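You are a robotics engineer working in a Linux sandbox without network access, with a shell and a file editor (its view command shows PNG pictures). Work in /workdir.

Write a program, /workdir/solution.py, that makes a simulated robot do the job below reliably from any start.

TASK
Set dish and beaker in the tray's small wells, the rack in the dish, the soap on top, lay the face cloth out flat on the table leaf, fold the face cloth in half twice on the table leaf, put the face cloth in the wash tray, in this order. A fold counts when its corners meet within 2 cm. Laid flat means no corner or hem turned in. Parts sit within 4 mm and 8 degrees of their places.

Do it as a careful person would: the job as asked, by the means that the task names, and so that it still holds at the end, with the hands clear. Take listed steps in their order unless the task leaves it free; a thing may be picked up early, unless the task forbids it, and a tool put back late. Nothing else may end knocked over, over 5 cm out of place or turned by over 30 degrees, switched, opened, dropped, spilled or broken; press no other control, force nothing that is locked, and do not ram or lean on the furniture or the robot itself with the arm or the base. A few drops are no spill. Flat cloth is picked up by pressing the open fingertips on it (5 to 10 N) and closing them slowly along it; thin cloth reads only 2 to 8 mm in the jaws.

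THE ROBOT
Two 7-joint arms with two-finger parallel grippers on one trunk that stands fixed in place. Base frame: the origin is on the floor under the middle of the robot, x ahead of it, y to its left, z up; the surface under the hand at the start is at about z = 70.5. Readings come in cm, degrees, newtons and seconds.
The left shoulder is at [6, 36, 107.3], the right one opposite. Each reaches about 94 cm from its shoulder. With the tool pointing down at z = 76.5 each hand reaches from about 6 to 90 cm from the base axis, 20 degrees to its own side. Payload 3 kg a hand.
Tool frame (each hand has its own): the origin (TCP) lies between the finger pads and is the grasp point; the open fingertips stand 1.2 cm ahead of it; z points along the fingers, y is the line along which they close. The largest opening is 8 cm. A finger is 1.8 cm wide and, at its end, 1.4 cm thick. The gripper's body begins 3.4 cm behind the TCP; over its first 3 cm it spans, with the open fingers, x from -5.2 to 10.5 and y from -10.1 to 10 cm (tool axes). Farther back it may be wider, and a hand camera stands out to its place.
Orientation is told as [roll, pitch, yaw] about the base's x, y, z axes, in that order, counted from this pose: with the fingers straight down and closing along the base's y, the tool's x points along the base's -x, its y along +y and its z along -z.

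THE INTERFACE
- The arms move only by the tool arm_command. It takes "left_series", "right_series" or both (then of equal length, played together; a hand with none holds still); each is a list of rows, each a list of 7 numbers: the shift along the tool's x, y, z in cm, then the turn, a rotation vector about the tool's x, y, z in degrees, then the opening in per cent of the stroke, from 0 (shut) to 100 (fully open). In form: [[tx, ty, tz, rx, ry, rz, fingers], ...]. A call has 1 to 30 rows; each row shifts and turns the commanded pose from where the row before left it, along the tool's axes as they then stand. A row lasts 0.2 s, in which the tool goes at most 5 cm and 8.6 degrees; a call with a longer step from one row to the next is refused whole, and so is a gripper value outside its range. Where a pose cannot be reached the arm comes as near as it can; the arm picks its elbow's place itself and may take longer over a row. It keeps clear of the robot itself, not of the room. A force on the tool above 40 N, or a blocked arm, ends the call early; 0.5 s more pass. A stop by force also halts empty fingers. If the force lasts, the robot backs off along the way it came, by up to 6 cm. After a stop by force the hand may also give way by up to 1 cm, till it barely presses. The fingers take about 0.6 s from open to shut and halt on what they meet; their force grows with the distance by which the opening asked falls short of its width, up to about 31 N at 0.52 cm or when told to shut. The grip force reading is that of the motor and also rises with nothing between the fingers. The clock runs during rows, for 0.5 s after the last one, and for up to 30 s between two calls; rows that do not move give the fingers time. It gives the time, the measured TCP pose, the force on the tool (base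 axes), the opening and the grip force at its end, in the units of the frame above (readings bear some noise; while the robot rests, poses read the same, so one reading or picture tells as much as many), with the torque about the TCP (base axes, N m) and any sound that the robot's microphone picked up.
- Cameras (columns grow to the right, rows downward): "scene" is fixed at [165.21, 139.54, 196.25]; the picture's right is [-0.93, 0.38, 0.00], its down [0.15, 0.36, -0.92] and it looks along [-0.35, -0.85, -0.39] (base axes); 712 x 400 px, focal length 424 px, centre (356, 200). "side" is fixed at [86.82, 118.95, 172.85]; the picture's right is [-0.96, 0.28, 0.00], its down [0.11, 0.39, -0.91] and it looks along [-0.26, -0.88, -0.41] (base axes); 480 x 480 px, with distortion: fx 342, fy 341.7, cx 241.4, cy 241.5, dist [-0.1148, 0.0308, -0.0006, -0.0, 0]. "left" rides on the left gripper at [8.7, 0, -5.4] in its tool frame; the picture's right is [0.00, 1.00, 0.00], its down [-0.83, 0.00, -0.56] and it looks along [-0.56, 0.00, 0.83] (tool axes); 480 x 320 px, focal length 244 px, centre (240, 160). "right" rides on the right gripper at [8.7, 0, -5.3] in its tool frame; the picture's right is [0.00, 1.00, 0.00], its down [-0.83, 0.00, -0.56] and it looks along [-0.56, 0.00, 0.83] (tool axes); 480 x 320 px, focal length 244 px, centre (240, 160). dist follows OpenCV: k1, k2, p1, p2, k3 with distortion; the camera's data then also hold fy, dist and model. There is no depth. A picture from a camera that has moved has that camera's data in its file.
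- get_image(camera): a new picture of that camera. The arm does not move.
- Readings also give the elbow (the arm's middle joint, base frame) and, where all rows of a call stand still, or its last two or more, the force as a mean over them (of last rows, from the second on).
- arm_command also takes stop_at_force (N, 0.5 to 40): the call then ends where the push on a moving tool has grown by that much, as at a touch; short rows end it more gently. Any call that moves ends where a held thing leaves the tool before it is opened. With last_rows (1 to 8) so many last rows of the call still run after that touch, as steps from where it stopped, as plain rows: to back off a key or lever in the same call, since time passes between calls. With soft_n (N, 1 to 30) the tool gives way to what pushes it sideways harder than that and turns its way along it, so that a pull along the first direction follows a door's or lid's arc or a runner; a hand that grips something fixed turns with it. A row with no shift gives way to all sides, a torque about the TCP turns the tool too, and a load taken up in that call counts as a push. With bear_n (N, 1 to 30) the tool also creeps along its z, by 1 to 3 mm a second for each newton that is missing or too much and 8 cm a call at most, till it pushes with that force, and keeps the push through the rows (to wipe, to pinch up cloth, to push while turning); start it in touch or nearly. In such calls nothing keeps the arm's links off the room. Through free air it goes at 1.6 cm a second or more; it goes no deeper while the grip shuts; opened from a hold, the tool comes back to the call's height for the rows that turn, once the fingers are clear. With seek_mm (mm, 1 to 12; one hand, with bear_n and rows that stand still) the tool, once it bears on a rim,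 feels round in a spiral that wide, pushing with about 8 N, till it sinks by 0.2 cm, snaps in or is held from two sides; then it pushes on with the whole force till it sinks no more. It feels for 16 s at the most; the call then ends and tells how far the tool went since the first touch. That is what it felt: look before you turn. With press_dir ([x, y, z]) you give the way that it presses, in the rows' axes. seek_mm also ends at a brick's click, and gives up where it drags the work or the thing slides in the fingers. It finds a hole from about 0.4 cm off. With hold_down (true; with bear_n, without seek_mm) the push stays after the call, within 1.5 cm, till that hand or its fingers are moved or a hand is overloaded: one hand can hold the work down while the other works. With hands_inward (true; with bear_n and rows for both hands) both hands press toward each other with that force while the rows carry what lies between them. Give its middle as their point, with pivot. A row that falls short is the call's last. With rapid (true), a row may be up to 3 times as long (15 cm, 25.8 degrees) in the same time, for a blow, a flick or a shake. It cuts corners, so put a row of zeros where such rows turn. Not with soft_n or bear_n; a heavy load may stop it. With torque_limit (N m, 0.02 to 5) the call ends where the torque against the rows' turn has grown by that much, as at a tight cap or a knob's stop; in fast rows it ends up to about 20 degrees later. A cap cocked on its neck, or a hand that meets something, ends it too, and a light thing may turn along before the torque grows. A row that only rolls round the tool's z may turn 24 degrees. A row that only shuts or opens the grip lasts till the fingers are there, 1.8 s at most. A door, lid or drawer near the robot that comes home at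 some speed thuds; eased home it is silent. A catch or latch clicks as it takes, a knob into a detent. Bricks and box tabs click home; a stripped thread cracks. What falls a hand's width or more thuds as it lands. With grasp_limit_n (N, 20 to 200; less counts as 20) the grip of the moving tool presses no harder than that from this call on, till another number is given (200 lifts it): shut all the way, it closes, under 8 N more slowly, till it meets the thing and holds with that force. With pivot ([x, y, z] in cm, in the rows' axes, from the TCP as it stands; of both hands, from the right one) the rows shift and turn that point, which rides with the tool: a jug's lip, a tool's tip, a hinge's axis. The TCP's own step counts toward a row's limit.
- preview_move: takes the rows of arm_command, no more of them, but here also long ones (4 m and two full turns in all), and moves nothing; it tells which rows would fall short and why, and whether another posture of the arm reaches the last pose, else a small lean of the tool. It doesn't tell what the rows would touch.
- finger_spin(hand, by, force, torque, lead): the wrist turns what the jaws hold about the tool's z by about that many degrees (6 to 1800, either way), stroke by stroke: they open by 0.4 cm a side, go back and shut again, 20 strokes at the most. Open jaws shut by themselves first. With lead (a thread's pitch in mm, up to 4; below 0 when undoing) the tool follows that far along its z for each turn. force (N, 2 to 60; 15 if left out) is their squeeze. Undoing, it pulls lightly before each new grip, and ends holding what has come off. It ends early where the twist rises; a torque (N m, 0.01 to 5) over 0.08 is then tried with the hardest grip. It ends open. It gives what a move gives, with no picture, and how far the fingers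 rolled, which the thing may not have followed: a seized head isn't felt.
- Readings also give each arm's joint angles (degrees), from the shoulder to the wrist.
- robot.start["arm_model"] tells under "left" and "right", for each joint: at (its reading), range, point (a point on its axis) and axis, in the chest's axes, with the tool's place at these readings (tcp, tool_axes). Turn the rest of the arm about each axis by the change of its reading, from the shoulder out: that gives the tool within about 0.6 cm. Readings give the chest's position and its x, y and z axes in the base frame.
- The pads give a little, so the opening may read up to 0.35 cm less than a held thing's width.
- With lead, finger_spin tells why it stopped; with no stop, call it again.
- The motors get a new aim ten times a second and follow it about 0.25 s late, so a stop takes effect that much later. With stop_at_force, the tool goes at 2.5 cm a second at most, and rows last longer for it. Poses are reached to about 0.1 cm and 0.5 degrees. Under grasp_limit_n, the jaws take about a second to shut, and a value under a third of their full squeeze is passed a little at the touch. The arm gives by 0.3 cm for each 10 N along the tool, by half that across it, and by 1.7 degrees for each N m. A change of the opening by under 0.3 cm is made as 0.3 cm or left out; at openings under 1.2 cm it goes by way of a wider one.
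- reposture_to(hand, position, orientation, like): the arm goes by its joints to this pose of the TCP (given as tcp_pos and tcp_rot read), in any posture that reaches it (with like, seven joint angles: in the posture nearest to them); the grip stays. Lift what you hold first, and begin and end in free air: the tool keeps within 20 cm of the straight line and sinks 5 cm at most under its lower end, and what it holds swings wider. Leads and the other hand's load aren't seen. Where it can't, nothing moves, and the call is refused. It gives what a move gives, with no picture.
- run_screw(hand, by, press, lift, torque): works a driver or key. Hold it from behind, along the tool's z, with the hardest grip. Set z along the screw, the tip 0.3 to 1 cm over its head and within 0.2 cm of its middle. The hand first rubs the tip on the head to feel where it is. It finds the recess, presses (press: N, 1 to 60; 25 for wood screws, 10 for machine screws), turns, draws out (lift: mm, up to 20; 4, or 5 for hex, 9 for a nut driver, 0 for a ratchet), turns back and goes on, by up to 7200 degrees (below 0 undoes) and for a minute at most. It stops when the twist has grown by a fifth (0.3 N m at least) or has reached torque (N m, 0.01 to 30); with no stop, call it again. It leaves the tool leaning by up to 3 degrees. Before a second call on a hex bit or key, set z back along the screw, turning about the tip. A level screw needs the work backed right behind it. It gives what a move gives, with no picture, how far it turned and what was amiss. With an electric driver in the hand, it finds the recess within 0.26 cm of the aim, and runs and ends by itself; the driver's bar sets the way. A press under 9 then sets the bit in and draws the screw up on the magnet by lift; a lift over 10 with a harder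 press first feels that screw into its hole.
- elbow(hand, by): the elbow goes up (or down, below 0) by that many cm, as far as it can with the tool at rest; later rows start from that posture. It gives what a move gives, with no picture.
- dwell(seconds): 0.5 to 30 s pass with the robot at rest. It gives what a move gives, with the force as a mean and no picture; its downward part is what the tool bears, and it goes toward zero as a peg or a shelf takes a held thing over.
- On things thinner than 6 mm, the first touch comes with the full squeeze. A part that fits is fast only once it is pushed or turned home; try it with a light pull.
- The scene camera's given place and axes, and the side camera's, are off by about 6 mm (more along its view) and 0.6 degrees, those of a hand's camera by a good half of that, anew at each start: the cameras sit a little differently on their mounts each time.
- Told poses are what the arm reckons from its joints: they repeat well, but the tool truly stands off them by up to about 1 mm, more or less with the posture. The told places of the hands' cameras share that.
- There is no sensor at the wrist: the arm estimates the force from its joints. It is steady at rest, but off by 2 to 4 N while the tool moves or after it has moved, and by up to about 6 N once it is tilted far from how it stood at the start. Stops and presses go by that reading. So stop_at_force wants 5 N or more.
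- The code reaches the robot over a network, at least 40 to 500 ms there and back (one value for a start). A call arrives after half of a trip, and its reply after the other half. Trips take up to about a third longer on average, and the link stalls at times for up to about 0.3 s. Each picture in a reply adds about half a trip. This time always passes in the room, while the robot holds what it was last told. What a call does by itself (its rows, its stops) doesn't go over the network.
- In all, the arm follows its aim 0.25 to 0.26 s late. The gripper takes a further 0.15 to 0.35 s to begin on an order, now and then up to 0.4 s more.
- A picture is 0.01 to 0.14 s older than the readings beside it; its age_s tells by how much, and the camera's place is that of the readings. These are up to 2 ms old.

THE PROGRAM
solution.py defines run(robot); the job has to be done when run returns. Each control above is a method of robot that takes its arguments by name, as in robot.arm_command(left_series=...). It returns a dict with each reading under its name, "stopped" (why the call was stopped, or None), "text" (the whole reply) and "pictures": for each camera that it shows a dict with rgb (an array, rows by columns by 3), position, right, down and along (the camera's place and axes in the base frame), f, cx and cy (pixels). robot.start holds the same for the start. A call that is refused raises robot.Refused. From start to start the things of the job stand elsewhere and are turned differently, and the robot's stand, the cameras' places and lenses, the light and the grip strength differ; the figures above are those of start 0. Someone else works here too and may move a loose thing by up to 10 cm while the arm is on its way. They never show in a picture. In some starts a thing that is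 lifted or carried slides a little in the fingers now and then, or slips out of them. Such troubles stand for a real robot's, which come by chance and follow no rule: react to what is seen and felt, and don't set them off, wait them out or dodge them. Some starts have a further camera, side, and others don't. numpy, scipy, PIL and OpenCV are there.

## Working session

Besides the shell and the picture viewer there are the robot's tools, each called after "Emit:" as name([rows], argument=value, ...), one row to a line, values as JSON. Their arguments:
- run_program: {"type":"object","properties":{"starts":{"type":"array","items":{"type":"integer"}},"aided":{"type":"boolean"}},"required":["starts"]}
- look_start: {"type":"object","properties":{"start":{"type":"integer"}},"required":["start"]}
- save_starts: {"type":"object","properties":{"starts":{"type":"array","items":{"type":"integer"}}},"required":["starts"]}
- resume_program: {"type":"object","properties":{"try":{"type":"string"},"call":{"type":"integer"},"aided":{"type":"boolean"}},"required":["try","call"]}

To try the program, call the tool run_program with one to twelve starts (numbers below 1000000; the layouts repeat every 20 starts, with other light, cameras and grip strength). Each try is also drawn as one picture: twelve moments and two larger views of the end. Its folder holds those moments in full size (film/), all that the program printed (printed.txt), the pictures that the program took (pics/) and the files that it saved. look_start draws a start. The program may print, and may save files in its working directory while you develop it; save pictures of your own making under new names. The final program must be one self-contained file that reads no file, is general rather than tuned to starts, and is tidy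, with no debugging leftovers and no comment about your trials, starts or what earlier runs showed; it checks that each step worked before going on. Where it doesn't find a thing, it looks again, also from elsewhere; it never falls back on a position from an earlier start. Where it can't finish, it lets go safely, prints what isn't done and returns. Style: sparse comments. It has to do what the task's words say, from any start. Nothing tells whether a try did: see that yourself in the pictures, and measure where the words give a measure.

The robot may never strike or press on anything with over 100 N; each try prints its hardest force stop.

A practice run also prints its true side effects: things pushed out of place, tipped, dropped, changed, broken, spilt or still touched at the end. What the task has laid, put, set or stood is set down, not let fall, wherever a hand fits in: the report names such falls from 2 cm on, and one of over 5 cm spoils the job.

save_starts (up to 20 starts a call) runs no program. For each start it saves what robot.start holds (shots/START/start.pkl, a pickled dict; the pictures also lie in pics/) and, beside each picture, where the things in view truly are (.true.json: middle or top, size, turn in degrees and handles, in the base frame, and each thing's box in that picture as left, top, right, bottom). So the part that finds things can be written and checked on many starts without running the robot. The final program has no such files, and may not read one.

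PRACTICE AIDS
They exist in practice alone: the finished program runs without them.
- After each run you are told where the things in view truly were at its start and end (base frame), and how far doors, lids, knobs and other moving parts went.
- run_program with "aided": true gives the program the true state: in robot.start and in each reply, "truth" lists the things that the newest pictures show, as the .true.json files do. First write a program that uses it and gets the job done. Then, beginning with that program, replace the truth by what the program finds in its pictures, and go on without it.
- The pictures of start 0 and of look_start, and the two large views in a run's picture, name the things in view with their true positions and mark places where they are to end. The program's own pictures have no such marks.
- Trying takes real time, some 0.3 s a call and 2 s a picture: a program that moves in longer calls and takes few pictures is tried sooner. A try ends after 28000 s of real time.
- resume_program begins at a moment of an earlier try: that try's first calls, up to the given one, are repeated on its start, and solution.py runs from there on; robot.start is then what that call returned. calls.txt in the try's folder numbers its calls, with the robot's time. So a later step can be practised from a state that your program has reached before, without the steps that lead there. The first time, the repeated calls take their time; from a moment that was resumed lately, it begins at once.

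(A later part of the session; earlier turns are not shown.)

```bash
cd /workdir && cat src/00_head.py src/20_motion.py
```

```text
"""Set up the wash tray: seat the small parts, then spread, fold and stow the face cloth.

Lengths are in cm and angles in degrees, in the robot's base frame.
"""
from collections import namedtuple
from contextlib import suppress
from copy import copy
from itertools import product

import cv2
import numpy as np
from scipy import ndimage
from scipy.optimize import least_squares
from scipy.spatial.transform import Rotation

TABLE = 70.5
HANDS = ("left", "right")
SIDE = {"left": 1.0, "right": -1.0}
OTHER = {"left": "right", "right": "left"}
UP = np.array([0.0, 0.0, 1.0])

STROKE = 8.0
TIP = 1.25
CAMERA_AT = np.array([8.7, 0.0, -5.35])
CAMERA_ALONG = np.array([-0.562, 0.0, 0.827])
CAMERA_DOWN = np.array([-0.827, 0.0, -0.562])
NADIR_PITCH = 34.0

Shape = namedtuple("Shape", "name colour length width height corner bevel glossy")
TRAY = Shape("tray", "tan", 29.0, 21.0, 2.0, 1.1, 0.1, False)
DISH = Shape("dish", "blue", 9.0, 5.8, 2.4, 0.5, 0.1, True)
BEAKER = Shape("beaker", "blue", 5.4, 5.4, 8.0, 2.7, 0.05, True)
RACK = Shape("rack", "brown", 7.8, 4.6, 1.6, 0.15, 0.08, False)
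SOAP = Shape("soap", "yellow", 6.8, 4.2, 2.2, 0.5, 0.4, False)
OBLONG_WELL = Shape("oblong well", "hole", 9.2, 6.0, 1.4, 0.1, 0.0, True)
ROUND_WELL = Shape("round well", "hole", 5.6, 5.6, 1.4, 2.8, 0.0, True)

# Hue (angle of log B/G against log R/G), its tolerance, and the least saturation.
COLOURS = {
    "blue": (143, 32, 0.22),
    "green": (-147, 30, 0.2),
    "yellow": (-74, 11, 0.2),
    "tan": (-61, 13, 0.28),
    "brown": (-37, 17, 0.24),
}


class Failed(Exception):
    """A step that could not be completed."""


def unit(v):
    v = np.asarray(v, float)
    return v / max(np.linalg.norm(v), 1e-9)


def dist(a, b):
    return float(np.linalg.norm(np.asarray(a)[:2] - np.asarray(b)[:2]))


def heading(v):
    return float(np.degrees(np.arctan2(v[1], v[0])))


def direction(angle):
    return np.array([np.cos(np.radians(angle)), np.sin(np.radians(angle))])


def across(v):
    return np.array([-v[1], v[0]])


def wrap(angle, period=360.0):
    return (angle + period / 2) % period - period / 2


def at(xy, z):
    return np.array([xy[0], xy[1], z], float)


def turn(axis, angle):
    return Rotation.from_rotvec(unit(axis) * np.radians(angle)).as_matrix()


def tool_axes(yaw=0.0, pitch=0.0, roll=0.0):
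    angles = Rotation.from_euler("xyz", [roll, pitch, yaw], degrees=True)
    return angles.as_matrix() @ np.diag([-1.0, 1.0, -1.0])


class Pose:
    """Where a rigid thing is: the middle of its underside, and its axes."""

    def __init__(self, foot, axes):
        self.foot = np.array(foot, float)
        self.axes = turn(UP, axes) if np.isscalar(axes) else axes

    @property
    def yaw(self):
        return heading(self.axes[:, 0])

    @property
    def tilt(self):
        return float(np.degrees(np.arccos(np.clip(self.axes[2, 2], -1, 1))))

    def point(self, local):
        return self.foot + np.asarray(local, float) @ self.axes.T

    def nudged(self, delta):
        spin = Rotation.from_rotvec(np.radians(delta[3:])).as_matrix()
        return Pose(self.point(delta[:3]), self.axes @ spin)


# ---------------------------------------------------------------- arms

SHORTEST, LONGEST = 23.3, 69.0


def shoulder(hand):
    return np.array([6.0, 36.0 * SIDE[hand], 107.3])


def twist(hand, position, axes):
    """The tool's yaw, unwrapped to the side on which the wrist joint can get there."""
    middle = heading(position - shoulder(hand)) - 45 * SIDE[hand]
    return middle + wrap(heading(axes[:, 1]) - 90 - middle)


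def stretch(hand, position, axes):
    """The distance from the shoulder to the wrist."""
    z = axes[:, 2]
    back = shoulder(hand) - position + 20.7 * z
    return np.linalg.norm(back - 8.8 * unit(back - (back @ z) * z))


def strain(hand, position, axes):
    """Below 0 where the arm reaches the pose with room to spare; grows with the shortfall."""
    roll = twist(hand, position, axes) - heading(position - shoulder(hand)) + 45 * SIDE[hand]
    return max(stretch(hand, position, axes) - LONGEST, (abs(roll) - 148) / 3)


def leant(hand, position, axes, hinge=None, longest=LONGEST):
    """The pose, leant as little as keeps the arm from being cramped or overstretched."""
    outward = at(across(position[:2] - shoulder(hand)[:2]), 0)
    hinge = outward if hinge is None else hinge * np.sign(hinge @ outward)
    cramped = stretch(hand, position, axes) < SHORTEST
    for lean in range(26):
        leaning = turn(hinge, lean if cramped else -lean) @ axes
        if SHORTEST <= stretch(hand, position, leaning) <= longest:
            break
    return position, leaning


def blend(hand, start, end, share):
    """A pose part of the way between two, turning the way round that the wrist allows."""
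    yaws = [twist(hand, *pose) for pose in (start, end)]
    first, last = (turn(UP, -yaw) @ pose[1] for yaw, pose in zip(yaws, (start, end)))
    swing = Rotation.from_matrix(last @ first.T).as_rotvec()
    lean = Rotation.from_rotvec(share * swing).as_matrix()
    axes = turn(UP, yaws[0] + share * (yaws[1] - yaws[0])) @ lean @ first
    return start[0] + share * (end[0] - start[0]), axes


def angle_between(first, second):
    return float(np.degrees(Rotation.from_matrix(first.T @ second).magnitude()))


def vantage(hand, target, distance, yaw, pitch, roll=0.0):
    """The tool pose that shows a point from as steeply above as the arm's reach allows."""
    poses = []
    for lean in np.arange(pitch, -30, -7):
        axes = tool_axes(yaw, lean, roll)
        camera = target - distance * (axes @ (CAMERA_ALONG - 0.12 * CAMERA_DOWN))
        poses.append((camera - axes @ CAMERA_AT, axes))
    return min(poses, key=lambda pose: max(strain(hand, *pose), 0))


def parked(hand):
    return np.array([40.0, 52.0 * SIDE[hand], 100.0]), tool_axes()


class Arms:
    """Moves, grips and pictures in base coordinates."""

    def __init__(self, robot):
        self.robot = robot
        self.state = dict(robot.start)
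        self.opening = {hand: self.gap(hand) for hand in HANDS}
        self.cameras = {hand: Camera() for hand in HANDS}
        self.easy = {hand: list(self.state[hand + "_joint angles"]) for hand in HANDS}

    def pose(self, hand):
        roll, pitch, yaw = self.state[hand + "_tcp_rot"]
        return np.array(self.state[hand + "_tcp_pos"], float), tool_axes(yaw, pitch, roll)

    def gap(self, hand):
        return self.state[hand + "_finger_gap"]

    def force(self, hand):
        return np.array(self.state[hand + "_force"], float)

    def look(self, hand):
        picture = self.robot.get_image(camera=hand)["pictures"][hand]
        return View(picture, self.cameras[hand], self.gap(hand))

    def send(self, rows, **options):
        """Play rows; False if something ended them early."""
        for first in range(0, len(next(iter(rows.values()))), 30):
            series = {hand + "_series": r[first:first + 30] for hand, r in rows.items()}
            try:
                self.state.update(self.robot.arm_command(**series, **options))
            except self.robot.Refused as refusal:
                raise Failed(f"a move was refused: {refusal}")
            if self.state["stopped"]:
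                return False
        return True

    def percent(self, hand):
        return float(np.clip(100 * self.opening[hand] / STROKE, 0, 100))

    def move(self, paths, speed=4.5, ease=1.0, settle=0, **options):
        """Take hands along equally long lists of poses, at `speed` cm a row.

        Returns whether they all arrived.
        """
        paths = {hand: [self.pose(hand)] + list(path) for hand, path in paths.items()}
        for hand, path in paths.items():
            paths[hand] = path[:1] + [leant(hand, *blend(hand, a, b, share), longest=np.inf)
                                      for a, b in zip(path, path[1:]) for share in np.arange(1, 11) / 10]
        legs = 1e-4
        for hand, path in paths.items():
            legs = np.maximum(legs, [
                max(np.linalg.norm(b[0] - a[0]) / speed,
                    angle_between(a[1], blend(hand, a, b, 0.1)[1]) / 0.75)
                for a, b in zip(path, path[1:])])
        knots = np.r_[0, np.cumsum(legs)]
        count = int(np.ceil(knots[-1] + ease))
        pace = np.minimum(1, np.minimum(np.arange(1, count + 1), np.arange(count, 0, -1)) / (ease + 1))
        while knots[-1] > pace.sum():
            pace = np.insert(pace, len(pace) // 2, min(1, pace.max() + 1 / (ease + 1)))
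        places = np.interp(np.cumsum(pace) / pace.sum() * knots[-1], knots, np.arange(len(knots)))
        rows = {}
        for hand, path in paths.items():
            rows[hand], (position, axes) = [], path[0]
            for place in np.r_[places, [places[-1]] * settle]:
                leg = min(int(place), len(path) - 2)
                goal, goal_axes = blend(hand, path[leg], path[leg + 1], place - leg)
                spin = Rotation.from_matrix(axes.T @ goal_axes).as_rotvec(degrees=True)
                rows[hand].append([*map(float, (goal - position) @ axes), *map(float, spin),
                                   self.percent(hand)])
                position, axes = goal, goal_axes
        return self.send(rows, **options) and all(
            np.linalg.norm(self.pose(hand)[0] - path[-1][0]) < 1.2
            and angle_between(self.pose(hand)[1], path[-1][1]) < 4 for hand, path in paths.items())

    def grip(self, openings, rows=3, drift=None, **options):
        """Bring the fingers to these openings (cm) evenly over so many rows, while the hands drift."""
        series = {hand: [] for hand in openings}
        for hand, opening in openings.items():
            step = (drift[hand] @ self.pose(hand)[1] / rows).tolist() if drift else [0.0] * 3
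            for self.opening[hand] in np.linspace(self.gap(hand), opening, rows + 1)[1:]:
                series[hand].append(step + [0.0] * 3 + [self.percent(hand)])
        return self.send(series, **options)

    def shift(self, shifts, **options):
        return self.move({hand: [(self.pose(hand)[0] + by, self.pose(hand)[1])]
                          for hand, by in shifts.items()}, **options)

    def travel(self, goals, height=TABLE + 13, **options):
        """Go to poses with empty hands, keeping above `height` on the way."""
        paths = {}
        for hand, (goal, goal_axes) in goals.items():
            position, axes = self.pose(hand)
            paths[hand] = [(at(position, max(position[2], height)), axes),
                           (at(goal, max(goal[2], height)), goal_axes), (goal, goal_axes)]
        return self.move(paths, **options)

    def reach(self, goals):
        """Travel; where the arms get in a tangle, unwind them and try once more."""
        if self.travel(goals):
            return True
        for hand in sorted(HANDS, key=lambda hand: -SIDE[hand] * self.pose(hand)[0][1]):
            position, axes = self.pose(hand)
            self.move({hand: [(at((max(position[0], 42), position[1]), max(position[2], TABLE + 28)), axes)]})
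            if self.pose(hand)[0][2] > TABLE + 22:
                with suppress(self.robot.Refused):
                    self.state.update(self.robot.reposture_to(
                        hand=hand, position=parked(hand)[0].tolist(), orientation=[0, 0, 0], like=self.easy[hand]))
        return self.travel(goals)

    def go(self, hand, goal):
        """Send one empty hand to a pose while the other one makes room."""
        goals = {hand: goal}
        if dist(self.pose(OTHER[hand])[0], parked(OTHER[hand])[0]) > 2:
            goals[OTHER[hand]] = parked(OTHER[hand])
        return self.reach(goals)

    def inspect(self, hand, target, distance, yaw=0.0, pitch=NADIR_PITCH):
        self.opening[hand] = STROKE
        self.go(hand, vantage(hand, target, distance, yaw, pitch))
        return self.look(hand)

    def lower(self, hand, z, speed=0.3):
        """Go straight down to a height or to a touch; returns how far it fell short.

        The force reading is noisy, so a touch counts only if it is felt twice.
        """
        position, axes = self.pose(hand)
        short = np.inf
        for limit in (6, 7, 8, 9):
            self.move({hand: [(at(position, z), axes)]}, speed=speed, ease=0, stop_at_force=limit)
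            before, short = short, self.pose(hand)[0][2] - z
            if short < 0.2 or before - short < 0.25:
                break
        return short
```

```bash
cd /workdir && cat src/40_cloth.py
```

```text
# ---------------------------------------------------------------- the face cloth: seeing it

CLOTH_SIDE = 29.7
LAYER = 0.4

# A point of the cloth's outline: `along` is its place on the way round, `flaw` grows
# the less it looks like one of the cloth's own corners lying flat.
Corner = namedtuple("Corner", "tip outward angle along flaw")


def line_through(points):
    middle = points.mean(axis=0)
    way = np.linalg.svd(points - middle)[2][0]
    return middle, way * np.sign(way @ (points[-1] - points[0]) or 1)


def meeting(first, second):
    """Where two lines, each a point and a direction, cross."""
    normal = across(second[1])
    return first[0] + first[1] * ((second[0] - first[0]) @ normal) / (first[1] @ normal or 1e-9)


class Patch:
    """The cloth's outline at height z, as far as the views agree on it."""

    SPACING = 0.25

    def __init__(self, views, low, high, z):
        self.grid = grid = Grid(low, high, 0.15)
        green, seen = grid.merge(views, z, lambda v: v.colour("green"))
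        green = cv2.GaussianBlur((green * (seen > 0.5)).astype(np.float32), (0, 0), 1)
        solid = (green > np.where(seen > 1.5, 0.62, 0.5)).astype(np.uint8)
        contours = cv2.findContours(solid, cv2.RETR_EXTERNAL, cv2.CHAIN_APPROX_NONE)[0]
        contour = max(contours, key=cv2.contourArea, default=np.zeros((1, 1, 2), np.int32))
        self.mask = cv2.fillPoly(np.zeros_like(solid), [contour], 1) > 0
        self.area = self.mask.sum() * grid.step ** 2
        self.middle = grid.xy[self.mask].mean(axis=0)
        self.whole = bool((seen[ndimage.binary_dilation(self.mask, iterations=4)] > 0.5).all())
        first, last = (grid.merge([view], z, lambda v: v.colour("green"))[0] for view in (views[0], views[-1]))
        self.parallax = abs(first - last) * (seen > 1.9)
        light = np.log(grid.merge(views, z, lambda v: v.smooth[..., 1])[0] + 0.02).astype(np.float32)
        self.shading = cv2.GaussianBlur(light, (0, 0), 1.5)
        self.inner = ndimage.binary_erosion(self.mask, iterations=5)

        points = ndimage.gaussian_filter1d(grid.low + grid.step * contour[:, 0, ::-1], 1.5, axis=0, mode="wrap")
        if (across(points.T).T * np.roll(points, -1, axis=0)).sum() < 0:
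            points = points[::-1]
        closed = np.vstack([points, points[:1]])
        way = np.r_[0, np.cumsum(np.linalg.norm(np.diff(closed, axis=0), axis=1))]
        self.length = way[-1]
        self.along = np.arange(0, self.length + 1e-6, self.SPACING)
        self.points = np.c_[np.interp(self.along, way, closed[:, 0]), np.interp(self.along, way, closed[:, 1])]
        back, ahead = self.points - self.point(self.along - 1.25), self.point(self.along + 1.25) - self.points
        self.bend = np.degrees(np.arctan2((across(back.T).T * ahead).sum(axis=1), (back * ahead).sum(axis=1)))

    def point(self, along):
        return self.points[np.round(np.asarray(along) / self.SPACING).astype(int) % len(self.points)]

    def features(self, along):
        """The outline near a place, read as two straight sides that meet."""
        spot = self.point(along)
        sides = [self.point(along + sign * np.linspace(0.8, 3.8, 13)) for sign in (-1, 1)]
        lines = [line_through(side) for side in sides]
        angle = (heading(lines[0][1]) - heading(lines[1][1])) % 360
        tip = meeting(*lines) if 35 < angle < 135 else spot
        wavy = max(abs((side - middle) @ across(way)).max() for side, (middle, way) in zip(sides, lines))
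        radius = np.linalg.norm(self.grid.xy - spot, axis=2)
        raised = self.parallax[radius < 3.5].sum() * self.grid.step ** 2 / 7
        shades = self.shading[self.inner & (radius < 4.5)]
        return (tip if dist(tip, spot) < 0.9 else spot, -direction(heading(lines[1][1]) + angle / 2), angle,
                dist(tip, spot), wavy, raised, shades.std() if len(shades) > 20 else 0.3)

    def corner_at(self, along):
        tip, outward, angle, blunt, wavy, raised, uneven = self.features(along)
        flaw = (min(max(abs(angle - 88) - 8, 0) / 15, 2.5) + 2 * min(max(blunt - 0.6, 0), 0.7)
                + 4 * max(wavy - 0.12, 0) + 2 * max(raised - 0.2, 0) + 6 * max(uneven - 0.06, 0))
        return Corner(tip, outward, angle, along, flaw)

    def corners(self):
        bend = ndimage.gaussian_filter1d(self.bend, 1, mode="wrap")
        peaks = (bend == ndimage.maximum_filter1d(bend, 15, mode="wrap")) & (bend > 35)
        return [self.corner_at(along) for along in self.along[peaks]]

    def kinks(self, first, second):
        """The length of the shorter way round between two corners, and its sharpest bend."""
        span = wrap(second.along - first.along, self.length)
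        inside = abs(wrap(self.along - first.along - span / 2, self.length)) < abs(span) / 2 - 2.5
        return abs(span), abs(self.bend[inside]).max(initial=0)

    def quad(self):
        """The corners of the four-sided figure that fits the outline, and the worst misfit.

        They run near left, near right, far right, far left.
        """
        box = cv2.boxPoints(cv2.minAreaRect(self.points.astype(np.float32))).astype(float)
        box = np.array(sorted(box, key=lambda p: (heading(p - box.mean(axis=0)) - 90) % 360))
        for _ in range(2):
            lines = []
            for start, end in zip(box, np.roll(box, -1, axis=0)):
                way, length = unit(end - start), dist(start, end)
                place, depth = (self.points - start) @ way, (self.points - start) @ across(way)
                near = (abs(place - length / 2) < length / 2 - 1.2) & (depth < 3)
                lines.append(line_through(self.points[near]) if near.sum() > 5 else (start, way))
            box = np.array([meeting(lines[k - 1], lines[k]) for k in range(4)])
        rim = np.linspace(box, np.roll(box, -1, axis=0), 40).reshape(-1, 1, 2)
        gaps = np.linalg.norm(rim - self.points, axis=2)
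        return box, max(gaps.min(axis=1).max(), gaps.min(axis=0).max())


def side_lengths(quad):
    """Of the near, right, far and left sides."""
    return np.linalg.norm(np.roll(quad, -1, axis=0) - quad, axis=1)


# ---------------------------------------------------------------- the face cloth: handling it

# How far in from the edge a pinch is made, how wide it starts, and through how many layers.
Pinch = namedtuple("Pinch", "inset opening layers")
CORNER_PINCH = Pinch(2.2, 3.8, 1)
END_PINCH = Pinch(3.0, 5.0, 2)
SPINE_PINCH = Pinch(3.9, 6.5, 4)
TOUCH = TABLE + TIP + 0.3
TAUT_WIDTH = 25.5
# The hands' way as they lay the cloth: along the sweep from the leaf's middle, and height.
# The level stretch drags the lower hem a little, so that it trails instead of tucking under.
HANGING = (-20.0, 32.0)
SWEEP = ((-18.5, 26.0), (-10.5, 25.2), (-2.3, 19.5), (6.3, 10.3), (10.7, 5.0), (13.4, 2.3))


def facing(outward):
    """Tool axes that close across this direction, with the camera on its side."""
    return tool_axes(heading(outward) + 180)


def corner_grip(hand, corner):
    """The tool pose that pinches up a ridge along a corner's diagonal."""
    axes = facing(corner.outward)
    return leant(hand, at(corner.tip - CORNER_PINCH.inset * corner.outward, TOUCH), axes, axes[:, 1])


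def arm_gap(positions):
    """Least distance, seen from above, between one hand and the other hand's arm."""
    return min(np.linalg.norm(np.linspace(shoulder(hand), positions[hand], 30)[:, :2]
                              - positions[OTHER[hand]][:2], axis=1).min() for hand in HANDS)


def arch(start, end, height):
    """Points of a half wave from one point over to another."""
    angles = np.linspace(0, np.pi, 11)[1:]
    shares = (1 - np.cos(angles)) / 4 + angles / (2 * np.pi)
    return start + np.outer(shares, end - start) + np.outer(height * np.sin(angles), UP)


class Cloth:
    """Spreads, folds and stows the face cloth."""

    def __init__(self, arms, tray):
        self.arms, self.tray = arms, tray
        self.home = tray.foot[:2] + (1.0, -35.0)
        self.middle = self.home + (-6, 4)

    # ---- looking

    def views_of(self, spot, distance):
        """Pictures of a spot from both sides."""
        arms, target = self.arms, at(spot + (0.5, 0), TABLE)
        arms.opening.update(left=STROKE, right=STROKE)
        poses = {hand: vantage(hand, target, distance, 0, NADIR_PITCH, -SIDE[hand] * 26) for hand in HANDS}
        arms.reach(poses)
        return [arms.look(hand) for hand in HANDS]

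    def overview(self, layers=1):
        """Find the whole cloth, first where it was last seen."""
        for spot in (self.middle, self.home, self.home - (0, 30), self.home + (0, 20)):
            for _ in range(2):
                patch = Patch(self.views_of(spot, 42), spot - 40, spot + 40, TABLE + 0.3 + (layers - 1) * LAYER / 2)
                if patch.area < 60:
                    break
                if patch.whole and dist(patch.middle, spot) < 12:
                    self.middle = patch.middle
                    return patch
                spot = patch.middle
        raise Failed("the face cloth was not found")

    def close_up(self, hand, spot, layers=1):
        return Patch([self.arms.look(hand)], spot - 12, spot + 12, TABLE + 0.3 + (layers - 1) * LAYER / 2)

    # ---- gripping

    def hover(self, grips, pinch):
        self.arms.opening.update({hand: pinch.opening for hand in grips})
        goals = {hand: parked(hand) for hand in HANDS}
        goals.update({hand: (position + 8 * UP, axes) for hand, (position, axes) in grips.items()})
        return self.arms.reach(goals)

    def pinch(self, grips, pinch):
        """Press the open fingertips on the cloth and close them along it; whether all hands hold it."""
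        arms, rise = self.arms, (pinch.layers - 1) * LAYER + 0.6
        arms.move({hand: [(position + (rise + 2.5) * UP, axes), (position + rise * UP, axes)]
                   for hand, (position, axes) in grips.items()}, speed=1.5)
        arms.grip({hand: pinch.opening for hand in grips}, rows=4, bear_n=7)
        if len(grips) == 2:
            # The hands draw together as they close, or they would pull the hem out of each other's grip.
            line = unit(grips["left"][0] - grips["right"][0])
            arms.grip({hand: 1.4 for hand in grips}, rows=6, bear_n=7, drift={
                hand: -SIDE[hand] * line * abs(axes[:, 1] @ line) * (pinch.opening - 0.5) / 2
                for hand, (_, axes) in grips.items()})
        for _ in range(3):
            if arms.grip({hand: 0 for hand in grips}, rows=3, bear_n=7):
                break
        if all(arms.gap(hand) > 0.38 * pinch.layers - 0.12 for hand in grips):
            return True
        self.let_go(grips, pinch)
        return False

    def take_corners(self, corners, grip=corner_grip):
        """Pinch a corner with each of the hands named, after a close look at it."""
        if not self.hover({hand: grip(hand, corner) for hand, corner in corners.items()}, CORNER_PINCH):
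            return False
        grips = {}
        for hand, corner in corners.items():
            patch = self.close_up(hand, corner.tip)
            if patch.area < 10:
                return False
            nearest = patch.corner_at(patch.along[np.linalg.norm(patch.points - corner.tip, axis=1).argmin()])
            seen = min(patch.corners() + [nearest], key=lambda c: dist(c.tip, corner.tip) + 1.5 * (c is nearest))
            if dist(seen.tip, corner.tip) > 2 or seen.outward @ corner.outward < 0.7:
                return False
            grips[hand] = grip(hand, seen)
        return self.pinch(grips, CORNER_PINCH)

    def let_go(self, hands, pinch, onward=(0, 0)):
        self.arms.grip({hand: pinch.opening - 0.8 for hand in hands}, rows=1)
        self.arms.shift({hand: at(onward, 7) for hand in hands}, speed=2)

    def carry(self, paths, pinch, speed=2.2, settle=0):
        """Move the pinched cloth. If that ends early, set down what is still held."""
        arms = self.arms
        if arms.move(paths, speed=speed, settle=settle) and all(arms.gap(hand) > 0.15 for hand in paths):
            return True
        goals = {}
        for hand in paths:
            position, axes = arms.pose(hand)
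            if arms.gap(hand) > 0.15:
                spot = self.on_leaf(position[:2]) if position[2] > TABLE + 10 else position
                goals[hand] = [(at(spot, min(position[2], TOUCH + 3)), axes)]
        if goals:
            arms.move(goals, speed=2.2)
        self.let_go(paths, pinch)
        return False

    def on_leaf(self, spot):
        return np.clip(spot, self.home - (9, 25), self.home + (9, 12))

    # ---- spreading

    def grip_cost(self, hand, corner):
        position, axes = corner_grip(hand, corner)
        brink = abs(position[0] - self.home[0]) - 16.5
        crowding = max(position[1] - self.home[1] - 20.5, 13.5 - dist(position, self.tray.point([*SEATS[BEAKER].spot, 0])))
        return corner.flaw + 3 * sum(max(excess, 0) for excess in (strain(hand, position, axes), brink, crowding))

    def best_pair(self, patch):
        """The two points of the outline, by hand, that most likely are the ends of one hem."""
        corners = patch.corners()
        corners += [patch.corner_at(along) for along in np.arange(0, patch.length, 2.0)
                    if all(abs(wrap(along - corner.along, patch.length)) > 3.5 for corner in corners)]
        corners = [corner for corner in corners if corner.angle < 200]
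        costs = {hand: [self.grip_cost(hand, corner) for corner in corners] for hand in HANDS}
        options = []
        for (left, left_cost), (right, right_cost) in product(*(zip(corners, costs[hand]) for hand in HANDS)):
            room = arm_gap({"left": left.tip - 2 * left.outward, "right": right.tip - 2 * right.outward})
            if room > 17:
                span, kink = patch.kinks(left, right)
                cost = min(max(abs(span - CLOTH_SIDE) - 1.5, 0) / 3, 3) + min(max(kink - 20, 0) / 25, 1.5)
                options.append((cost + left_cost + right_cost + max(21 - room, 0) / 3, {"left": left, "right": right}))
        return min(options, key=lambda option: option[0], default=(np.inf, None))

    def pull(self, patch):
        """Draw the likeliest corner out from the heap."""
        corners = patch.corners() or [patch.corner_at(0)]
        hand, corner = min(product(HANDS, corners), key=lambda choice:
                           self.grip_cost(*choice) + dist(shoulder(choice[0]), choice[1].tip) / 200)
        if not self.take_corners({hand: corner}):
            return
        position, axes = self.arms.pose(hand)
        spots = [self.home + offset for offset in product(range(-11, 12), range(-22, 14))]
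        goal = min(spots, key=lambda spot: dist(spot, position) + 3 * max(strain(hand, at(spot, TOUCH), axes), 0)
                   + 3 * max(dist(position, patch.middle) + 8 - dist(spot, patch.middle), 0))
        path = [position + 3 * UP, at(goal, TOUCH + 3.5), at(goal, TOUCH + 1)]
        if self.carry({hand: [(point, axes) for point in path]}, CORNER_PINCH):
            self.let_go([hand], CORNER_PINCH)
        self.middle = patch.middle + (goal - position[:2]) / 2

    def lay(self, patch, corners):
        """Lift the cloth by two points, draw it taut between them and sweep it down on the leaf."""
        arms = self.arms
        if not self.take_corners(corners):
            return
        left, right = (arms.pose(hand)[0][:2] for hand in HANDS)
        sweep = 1 if across(left - right) @ (patch.middle - right) > 0 else -1

        def poses(hand, stations):
            early = max(width - 27, 0) / 4
            return [leant(hand, at(self.home + (sweep * (way - early * (way + 20) / 17), 13 - width * (hand == "right")),
                                   TABLE + height), facing((sweep, SIDE[hand]))) for way, height in stations]

        def tension():
            return (arms.force("right")[1] - arms.force("left")[1]) / 2

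        width = min(dist(left, right), TAUT_WIDTH - 1.5)
        lifted = {hand: [(at(arms.pose(hand)[0], TABLE + 20), arms.pose(hand)[1])] + poses(hand, [HANGING])
                  for hand in HANDS}
        if not self.carry(lifted, CORNER_PINCH, speed=3, settle=3):
            return
        slack = min(tension(), 1.5)
        while tension() - slack < 2.2 and width < 37:
            width += 1.0 if width < 27 else 2.0
            if not self.carry({hand: poses(hand, [HANGING]) for hand in HANDS}, CORNER_PINCH, speed=1, settle=2):
                return
        if self.carry({hand: poses(hand, SWEEP) for hand in HANDS}, CORNER_PINCH):
            self.let_go(HANDS, CORNER_PINCH)
        self.middle = self.home

    def lies_flat(self, patch):
        """Whether the whole square shows, on the leaf and in line with it."""
        quad, misfit = patch.quad()
        return (misfit < 1.3 and abs(side_lengths(quad) - CLOTH_SIDE).max() < 1.3
                and patch.area > 0.94 * CLOTH_SIDE ** 2
                and abs(quad[:, 0] - self.home[0]).max() < 17.5 and quad[:, 1].max() < self.home[1] + 17)

    def spread(self):
        pulls = 0
        for _ in range(14):
            patch = self.overview()
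            if self.lies_flat(patch):
                return patch
            cost, corners = self.best_pair(patch)
            if corners is not None and (cost < (1.5, 3.0, np.inf)[min(pulls, 2)] or patch.area > 600):
                self.lay(patch, corners)
                pulls = 0
            else:
                self.pull(patch)
                pulls += 1
        raise Failed("the face cloth could not be laid flat")

    # ---- folding

    def fold_once(self, patch):
        """Bring the far corners over to the near ones."""
        arms = self.arms
        quad = patch.quad()[0]
        ahead, left = unit(quad[2] + quad[3] - quad[0] - quad[1]), unit(quad[0] + quad[3] - quad[1] - quad[2])
        far = {hand: Corner(tip, unit(ahead + SIDE[hand] * left), 90, 0, 0) for hand, tip in zip(HANDS, quad[:1:-1])}

        def hem_grip(hand, corner):
            return at(corner.tip - 2.3 * ahead - 1.6 * SIDE[hand] * left, TOUCH), facing(SIDE[hand] * left)

        if not self.take_corners(far, hem_grip):
            return False
        held = {hand: arms.pose(hand) for hand in HANDS}
        aside = (quad[:2].mean(axis=0) - (held["left"][0] + held["right"][0])[:2] / 2) @ left - 0.7
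        paths = {}
        for (hand, (position, axes)), near in zip(held.items(), quad):
            end = position[:2] + ((near - position[:2]) @ ahead + 5.6) * ahead + aside * left
            paths[hand] = [(point, axes) for point in arch(position, at(end, TOUCH + 1.3), 11)]
        if not self.carry(paths, CORNER_PINCH):
            return False
        self.let_go(HANDS, CORNER_PINCH, -3 * ahead)
        self.middle = quad.mean(axis=0) - 6 * ahead
        return True

    def take_side(self, hand, quad, pinch):
        """Pinch the middle of the left side, after a close look at it."""
        middle, outward = (quad[0] + quad[3]) / 2, across(unit(quad[3] + quad[2] - quad[0] - quad[1]))
        axes = facing(across(outward))
        if not self.hover({hand: (at(middle - pinch.inset * outward, TOUCH + 2), axes)}, pinch):
            return False
        patch = self.close_up(hand, middle, pinch.layers)
        offsets = patch.points - middle
        beyond = (offsets @ outward)[(abs(offsets @ across(outward)) < 2.5) & (abs(offsets @ outward) < 3)]
        if len(beyond) < 8 or abs(np.median(beyond)) > 1.5:
            return False
        return self.pinch({hand: (at(middle + (np.median(beyond) - pinch.inset) * outward, TOUCH), axes)}, pinch)

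    def fold_again(self, patch):
        """Bring the left end over to the right one."""
        quad = patch.quad()[0]
        if not self.take_side("right", quad, END_PINCH):
            return False
        position, axes = self.arms.pose("right")
        left = unit(quad[0] + quad[3] - quad[1] - quad[2])
        end = at((quad[1] + quad[2]) / 2 + 6.6 * left, TOUCH + 2)
        if not self.carry({"right": [(point, axes) for point in arch(position, end, 10.5)]}, END_PINCH):
            return False
        self.let_go(["right"], END_PINCH, -3 * left)
        self.middle = quad.mean(axis=0) - 6 * left
        return True

    def stow(self, patch):
        """Take the folded cloth by its spine and slide it over the rim into the large well."""
        if not self.take_side("left", patch.quad()[0], SPINE_PINCH):
            return False
        position, axes = self.arms.pose("left")
        well, square = self.tray.point([*LARGE_WELL, 0])[:2], tool_axes(self.tray.yaw)
        path = [(at(position[:2] + (0, 2.5), TABLE + 5.5), axes), (at(position[:2] + (0, 7), TABLE + 7), axes)]
        path += [(at(well + (0, y), z), square) for y, z in ((-14, TABLE + 7), (-2, TABLE + 7), (2.5, TABLE + 6), (3.7, TABLE + 3.8))]
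        if not self.carry({"left": path}, SPINE_PINCH, speed=2):
            return False
        self.let_go(["left"], SPINE_PINCH)
        self.middle = well
        return True
```

```bash
cd /workdir && cat src/10_vision.py
```

```text
# ---------------------------------------------------------------- pictures

class Camera:
    """What is learnt about a hand camera: its mount's error and its colour cast."""

    def __init__(self):
        self.mount = np.zeros(6)
        self.cast = None

    def balanced(self, rgb):
        """The picture scaled so that the grey table reads (1, 1, 1)."""
        image = rgb.astype(np.float32)
        coarse = cv2.blur(image, (5, 5))[::3, ::3].reshape(-1, 3) + 1
        chroma = np.log(coarse[:, [0, 2]] / coarse[:, [1]])
        grey = bright = coarse[:, 1] > np.percentile(coarse[:, 1], 30)
        cast = np.zeros(2) if self.cast is None else self.cast
        for radius in (0.25, 0.15, 0.08, 0.05) if self.cast is None else (0.06,):
            near = bright & (np.linalg.norm(chroma - cast, axis=1) < radius)
            if near.sum() > 300:
                cast, grey = np.median(chroma[near], axis=0), near
        self.cast = cast if self.cast is None else 0.8 * self.cast + 0.2 * cast
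        white = np.median(coarse[grey, 1]) * np.exp([self.cast[0], 0, self.cast[1]])
        return image / white.astype(np.float32)


def sample(image, uv):
    """Bilinear samples of an image at an array of (column, row) points."""
    grid = uv.reshape(uv.shape[0], -1, 2).astype(np.float32)
    values = cv2.remap(image, grid, None, cv2.INTER_LINEAR)
    return values.reshape(uv.shape[:-1] + image.shape[2:])


class View:
    """A hand camera's picture; it follows later corrections of that camera's mount."""

    def __init__(self, picture, camera, gap):
        self.mount = camera.mount
        self.told_place = np.array(picture["position"], float)
        told = np.array([picture["right"], picture["down"], picture["along"]], float).T
        self.told_axes = Rotation.from_matrix(told).as_matrix()
        self.focal = picture["f"]
        self.centre = np.array([picture["cx"], picture["cy"]]) - 0.5
        self.image = camera.balanced(picture["rgb"])
        self.smooth = cv2.GaussianBlur(self.image, (0, 0), 0.9) + 0.02
        red, green, blue = np.log(self.smooth).transpose(2, 0, 1)
        self.hue = np.degrees(np.arctan2(blue - green, red - green))
        self.saturation = np.hypot(blue - green, red - green)
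        rows, columns = np.indices(self.hue.shape)
        fingers = (rows > self.centre[1] + 56) & (abs(columns - self.centre[0]) > 12.5 * gap - 18)
        self.clear = (~fingers).astype(np.float32)
        self.clear[:2] = self.clear[-2:] = self.clear[:, :2] = self.clear[:, -2:] = 0
        self.maps = {}

    def frame(self):
        spin = Rotation.from_rotvec(np.radians(self.mount[3:])).as_matrix()
        return self.told_place + self.told_axes @ self.mount[:3], self.told_axes @ spin

    @property
    def place(self):
        return self.frame()[0]

    def project(self, points):
        place, axes = self.frame()
        local = (np.asarray(points, float) - place) @ axes
        return self.centre + self.focal * local[..., :2] / np.maximum(local[..., 2:], 0.5)

    def colour(self, name):
        """How much each pixel has the named colour, from 0 to 1."""
        if name not in self.maps:
            if name == "grey":
                match = 2.5 - self.saturation / 0.08
            elif name == "cool":
                match = 1.2 - 4 * np.log(self.smooth[..., 0] / self.smooth[..., 2])
            else:
                hue, tolerance, least = COLOURS[name]
                match = np.clip(2.0 - 1.5 * abs(wrap(self.hue - hue)) / tolerance, 0, 1)
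                match *= np.clip(2.0 * self.saturation / least - 1.5, 0, 1)
            if name == "yellow":
                match *= np.clip((self.smooth[..., 0] - 0.4) * 6, 0, 1)
            self.maps[name] = np.clip(match, 0, 1).astype(np.float32)
        return self.maps[name]

    def without(self, shape, pose):
        """This view, with what the thing hides left out."""
        plan = outline(shape)[0] * 1.12
        body = np.vstack([np.c_[plan, np.full(len(plan), z)] for z in (0, shape.height)])
        hull = cv2.convexHull(self.project(pose.point(body)).astype(np.int32))
        view = copy(self)
        view.clear = cv2.fillConvexPoly(self.clear.copy(), hull, 0)
        return view


class Grid:
    """A top view of a patch of the table: rows run along x, columns along y."""

    def __init__(self, low, high, step):
        self.low, self.step = np.array(low[:2], float), step
        shape = np.ceil((np.array(high[:2]) - self.low) / step).astype(int) + 1
        self.xy = self.low + step * np.indices(shape).transpose(1, 2, 0)

    def cell(self, xy):
        return (np.asarray(xy)[..., :2] - self.low) / self.step

    def pixels(self, view, z):
        return view.project(np.dstack([self.xy, np.full(self.xy.shape[:2], z)]))

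    def merge(self, views, z, channel):
        """Mean of a channel over the views at height z, and how many views see each cell."""
        total = count = 0.0
        for view in views:
            uv = self.pixels(view, z)
            seen = sample(view.clear, uv)
            total, count = total + seen * sample(channel(view), uv), count + seen
        return total / np.maximum(count, 1e-3), count


# ---------------------------------------------------------------- rigid things

def outline(shape):
    """Points round the shape's plan, set in by its bevel, and their outward normals."""
    radius = shape.corner - shape.bevel
    half = np.array([shape.length, shape.width]) / 2 - shape.corner
    if half.max() < 0.01:
        normals = direction(np.arange(0, 360, 6.0)).T
        return radius * normals, normals
    points, normals = [], []
    for k, sign in product((0, 1), (1, -1)):
        normal = sign * np.eye(2)[k]
        reach = half[1 - k] - 0.15
        spots = np.linspace(-reach, reach, int(np.clip(7 * reach, 12, 36)))
        if shape.name == "rack" and k == 0:
            # Only the runners reach the rack's ends.
            spots = np.outer((1, -1), np.linspace(1.7, reach, 5)).ravel()
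        for s in spots:
            points.append(normal * (half[k] + radius) + s * np.eye(2)[1 - k])
            normals.append(normal)
    return np.array(points), np.array(normals)


def visible_edge(view, shape, pose):
    """The outline as this view sees it, in the thing's own axes, with image normals."""
    plan, normals = outline(shape)
    eye = (view.place - pose.foot) @ pose.axes
    facing = ((eye[:2] - plan) * normals).sum(axis=1)
    # Seen at a grazing angle, the tray's wall mirrors the table.
    keep = (facing < 0) | (facing > 0.35 * eye[2]) | (shape is not TRAY)
    plan, normals, wall_shows = plan[keep], normals[keep], facing[keep] > shape.bevel
    z = np.where(wall_shows & (not shape.glossy), shape.bevel, shape.height - shape.bevel)
    local = np.c_[plan, z]
    uv = view.project(pose.point(local))
    along = view.project(pose.point(local + 0.05 * np.c_[across(normals.T).T, 0 * z])) - uv
    outward = across(along.T).T / np.maximum(np.linalg.norm(along, axis=1, keepdims=True), 1e-9)
    rim = view.project(pose.point(local + 0.05 * np.c_[normals, 0 * z])) - uv
    outward *= np.sign((outward * rim).sum(axis=1, keepdims=True))
    bulge = view.focal * shape.bevel / np.linalg.norm(eye - local, axis=1)
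    return local, outward, bulge[:, None] * outward


def edge_strength(view, shape, line, profile):
    """Along lines that run outward: the contrast, and where the colours suit the thing's edge."""
    def change(values, gap):
        return values[:, 6 + gap:values.shape[1] - 6 + gap] - values[:, 6 - gap:-6 - gap]

    if shape.colour == "hole":
        light = np.log(profile.sum(axis=2) + 0.3)
        return change(light, 1), (sample(view.colour("tan"), line)[:, 12:] > 0.4) & (change(light, 5) > 0.15)
    own = sample(view.colour(shape.colour), line)
    slope = np.linalg.norm(change(profile, 1), axis=2)
    inside, outside = np.maximum(own[:, :-12], own[:, 2:-10]) > 0.4, own[:, 12:] < 0.4
    if shape.colour in ("blue", "tan"):
        warmth = (profile[..., 0] - profile[..., 2]) * (1 if shape.colour == "tan" else -1)
        slope += 2 * np.clip(-change(warmth, 1), -0.02, None)
        outside = (outside & (change(warmth, 4) < -0.015)) | (change(warmth, 4) < -0.075)
    return slope, inside & outside


def match_edge(view, shape, pose, reach):
    """Find the thing's edge within `reach` pixels of where the pose puts it."""
    local, outward, bulge = visible_edge(view, shape, pose)
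    uv = view.project(pose.point(local)) + bulge
    steps = np.arange(-reach - 3, reach + 3.1, 0.5)
    line = uv[:, None] + steps[:, None] * outward[:, None]
    aside = across(outward.T).T[:, None]
    profile = sum(sample(view.image, line + k * aside) for k in (-1, 0, 1)) / 3
    profile = ndimage.gaussian_filter1d(profile, 1.2, axis=1)
    slope, plausible = edge_strength(view, shape, line, profile)
    score, clear = slope * plausible, sample(view.clear, line)
    rows, best = np.arange(len(uv)), score[:, 1:-1].argmax(axis=1) + 1
    before, peak, after = (slope[rows, best + k] for k in (-1, 0, 1))
    shift = np.clip((after - before) / np.maximum(2 * (2 * peak - before - after), 1e-6), -1, 1)
    offset = steps[6:-6][best] + 0.5 * shift
    seen = clear[:, len(steps) // 2] > 0.99
    found = seen & (score[rows, best] > 0.05) & (clear[rows, best + 6] > 0.99)
    target = uv + offset[:, None] * outward - bulge
    return local[found], outward[found], target[found], offset[found], int(seen.sum())


def fit(pairs, poses, free=(0, 1, 5), mounts=(), reaches=(7, 4, 2.5), spread=None):
    """Fit poses (by shape) and camera mounts to the edges seen in (view, shape) pairs."""
    shapes, free = list(poses), list(free)
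    spread = np.array([3, 3, 3, 20, 20, 20] if spread is None else spread, float)

    def apply(x):
        for k, mount in enumerate(mounts):
            mount[:] = x[len(shapes) * len(free) + 6 * k:][:6]
        moved = {}
        for k, shape in enumerate(shapes):
            delta = np.zeros(6)
            delta[free] = x[k * len(free):][:len(free)]
            moved[shape] = poses[shape].nudged(delta)
        return moved

    def residuals(x, matches, softness):
        now = apply(x)
        misses = np.concatenate([((view.project(now[shape].point(local)) - target) * outward).sum(axis=1)
                                 for view, shape, (local, outward, target, _, _) in matches])
        return np.r_[np.sign(misses) * softness * np.sqrt(np.log1p((misses / softness) ** 2)), x / scale]

    scale = np.concatenate([spread[free]] * len(shapes) + [np.full(6, 0.3)] * len(mounts))
    x = np.concatenate([np.zeros(len(shapes) * len(free))] + [m.copy() for m in mounts])
    for reach in reaches:
        now = apply(x)
        matches = [(view, shape, match_edge(view, shape, now[shape], reach)) for view, shape in pairs]
        for softness in (reach / 2, reach / 6):
            x = least_squares(residuals, x, args=(matches, softness), x_scale=scale, max_nfev=10).x
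    return apply(x)


def support(views, shape, pose, within=1.3):
    """The share of the outline in view that lies on a matching edge, and the share in view."""
    matches = [match_edge(view, shape, pose, 3) for view in views]
    seen = sum(m[4] for m in matches)
    hits = sum(int((abs(m[3]) < within).sum()) for m in matches)
    return hits / max(seen, 1), max(m[4] for m in matches) / len(outline(shape)[0])


def footprint(shape, yaw, xy, margin=0.0):
    """Which of the offsets xy lie within the shape's plan, grown by a margin."""
    local = np.stack([xy @ direction(yaw), xy @ direction(yaw + 90)], axis=-1)
    half = np.array([shape.length, shape.width]) / 2 - shape.corner
    return np.linalg.norm(np.maximum(abs(local) - half, 0), axis=-1) < shape.corner + margin


def candidates(views, shape, low, high, base, count=3):
    """Likely poses on a level at height `base`, from a top view of the thing's colour."""
    step = 0.8 if shape is TRAY else 0.3
    size = int((np.hypot(shape.length, shape.width) / 2 + 1.5) / step)
    grid = Grid(np.array(low[:2]) - size * step, np.array(high[:2]) + size * step, step)
    top = base + shape.height
    colour, seen = grid.merge(views, top, lambda v: v.colour(shape.colour))
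    if shape.colour == "blue":
        dark, _ = grid.merge(views, top, lambda v: v.colour("blue") * (v.saturation > 0.85))
        colour = (colour + dark) / 2 if shape is BEAKER else colour - 0.3 * dark
    colour = (colour * (seen > 0.5)).astype(np.float32)
    offsets = step * (np.indices((2 * size + 1,) * 2).transpose(1, 2, 0) - size)
    yaws = [0] if shape is BEAKER else range(0, 180, 10)
    scores = []
    for yaw in yaws:
        body = footprint(shape, yaw, offsets)
        ring = footprint(shape, yaw, offsets, 1.4) & ~body
        kernel = body / body.sum() - 0.7 * ring / ring.sum()
        scores.append(cv2.filter2D(colour, -1, kernel.astype(np.float32)))
    scores = np.array(scores)
    scores[:, :size] = scores[:, -size:] = scores[:, :, :size] = scores[:, :, -size:] = -1
    found = []
    while len(found) < count and scores.max() > 0.2:
        k, i, j = np.unravel_index(scores.argmax(), scores.shape)
        found.append((scores[k, i, j], Pose(at(grid.xy[i, j], base), float(yaws[k]))))
        scores[:, np.linalg.norm(grid.xy - grid.xy[i, j], axis=2) < 0.45 * shape.width] = -1
    return found


def detect(views, shape, low, high, levels=(TABLE,), within=1.3, taken=()):
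    """The thing's pose within a box of the table, away from spots already taken, or None.

    With several levels to try, its height and tilt are fitted too.
    """
    best, best_score = None, 0.0
    pairs, free = [(view, shape) for view in views], range(6) if len(levels) > 1 else (0, 1, 5)
    for base in levels:
        for likeness, guess in candidates(views, shape, low, high, base):
            if any(dist(guess.foot, spot) < 3 for spot in taken):
                continue
            pose = fit(pairs, {shape: guess}, free, reaches=(9, 5, 3), spread=(3, 3, 1, 6, 6, 20))[shape]
            share, shown = support(views, shape, pose, within)
            if share >= 0.5 and shown > 0.5 and share + likeness / 2 > best_score:
                best, best_score = pose, share + likeness / 2
    return best
```

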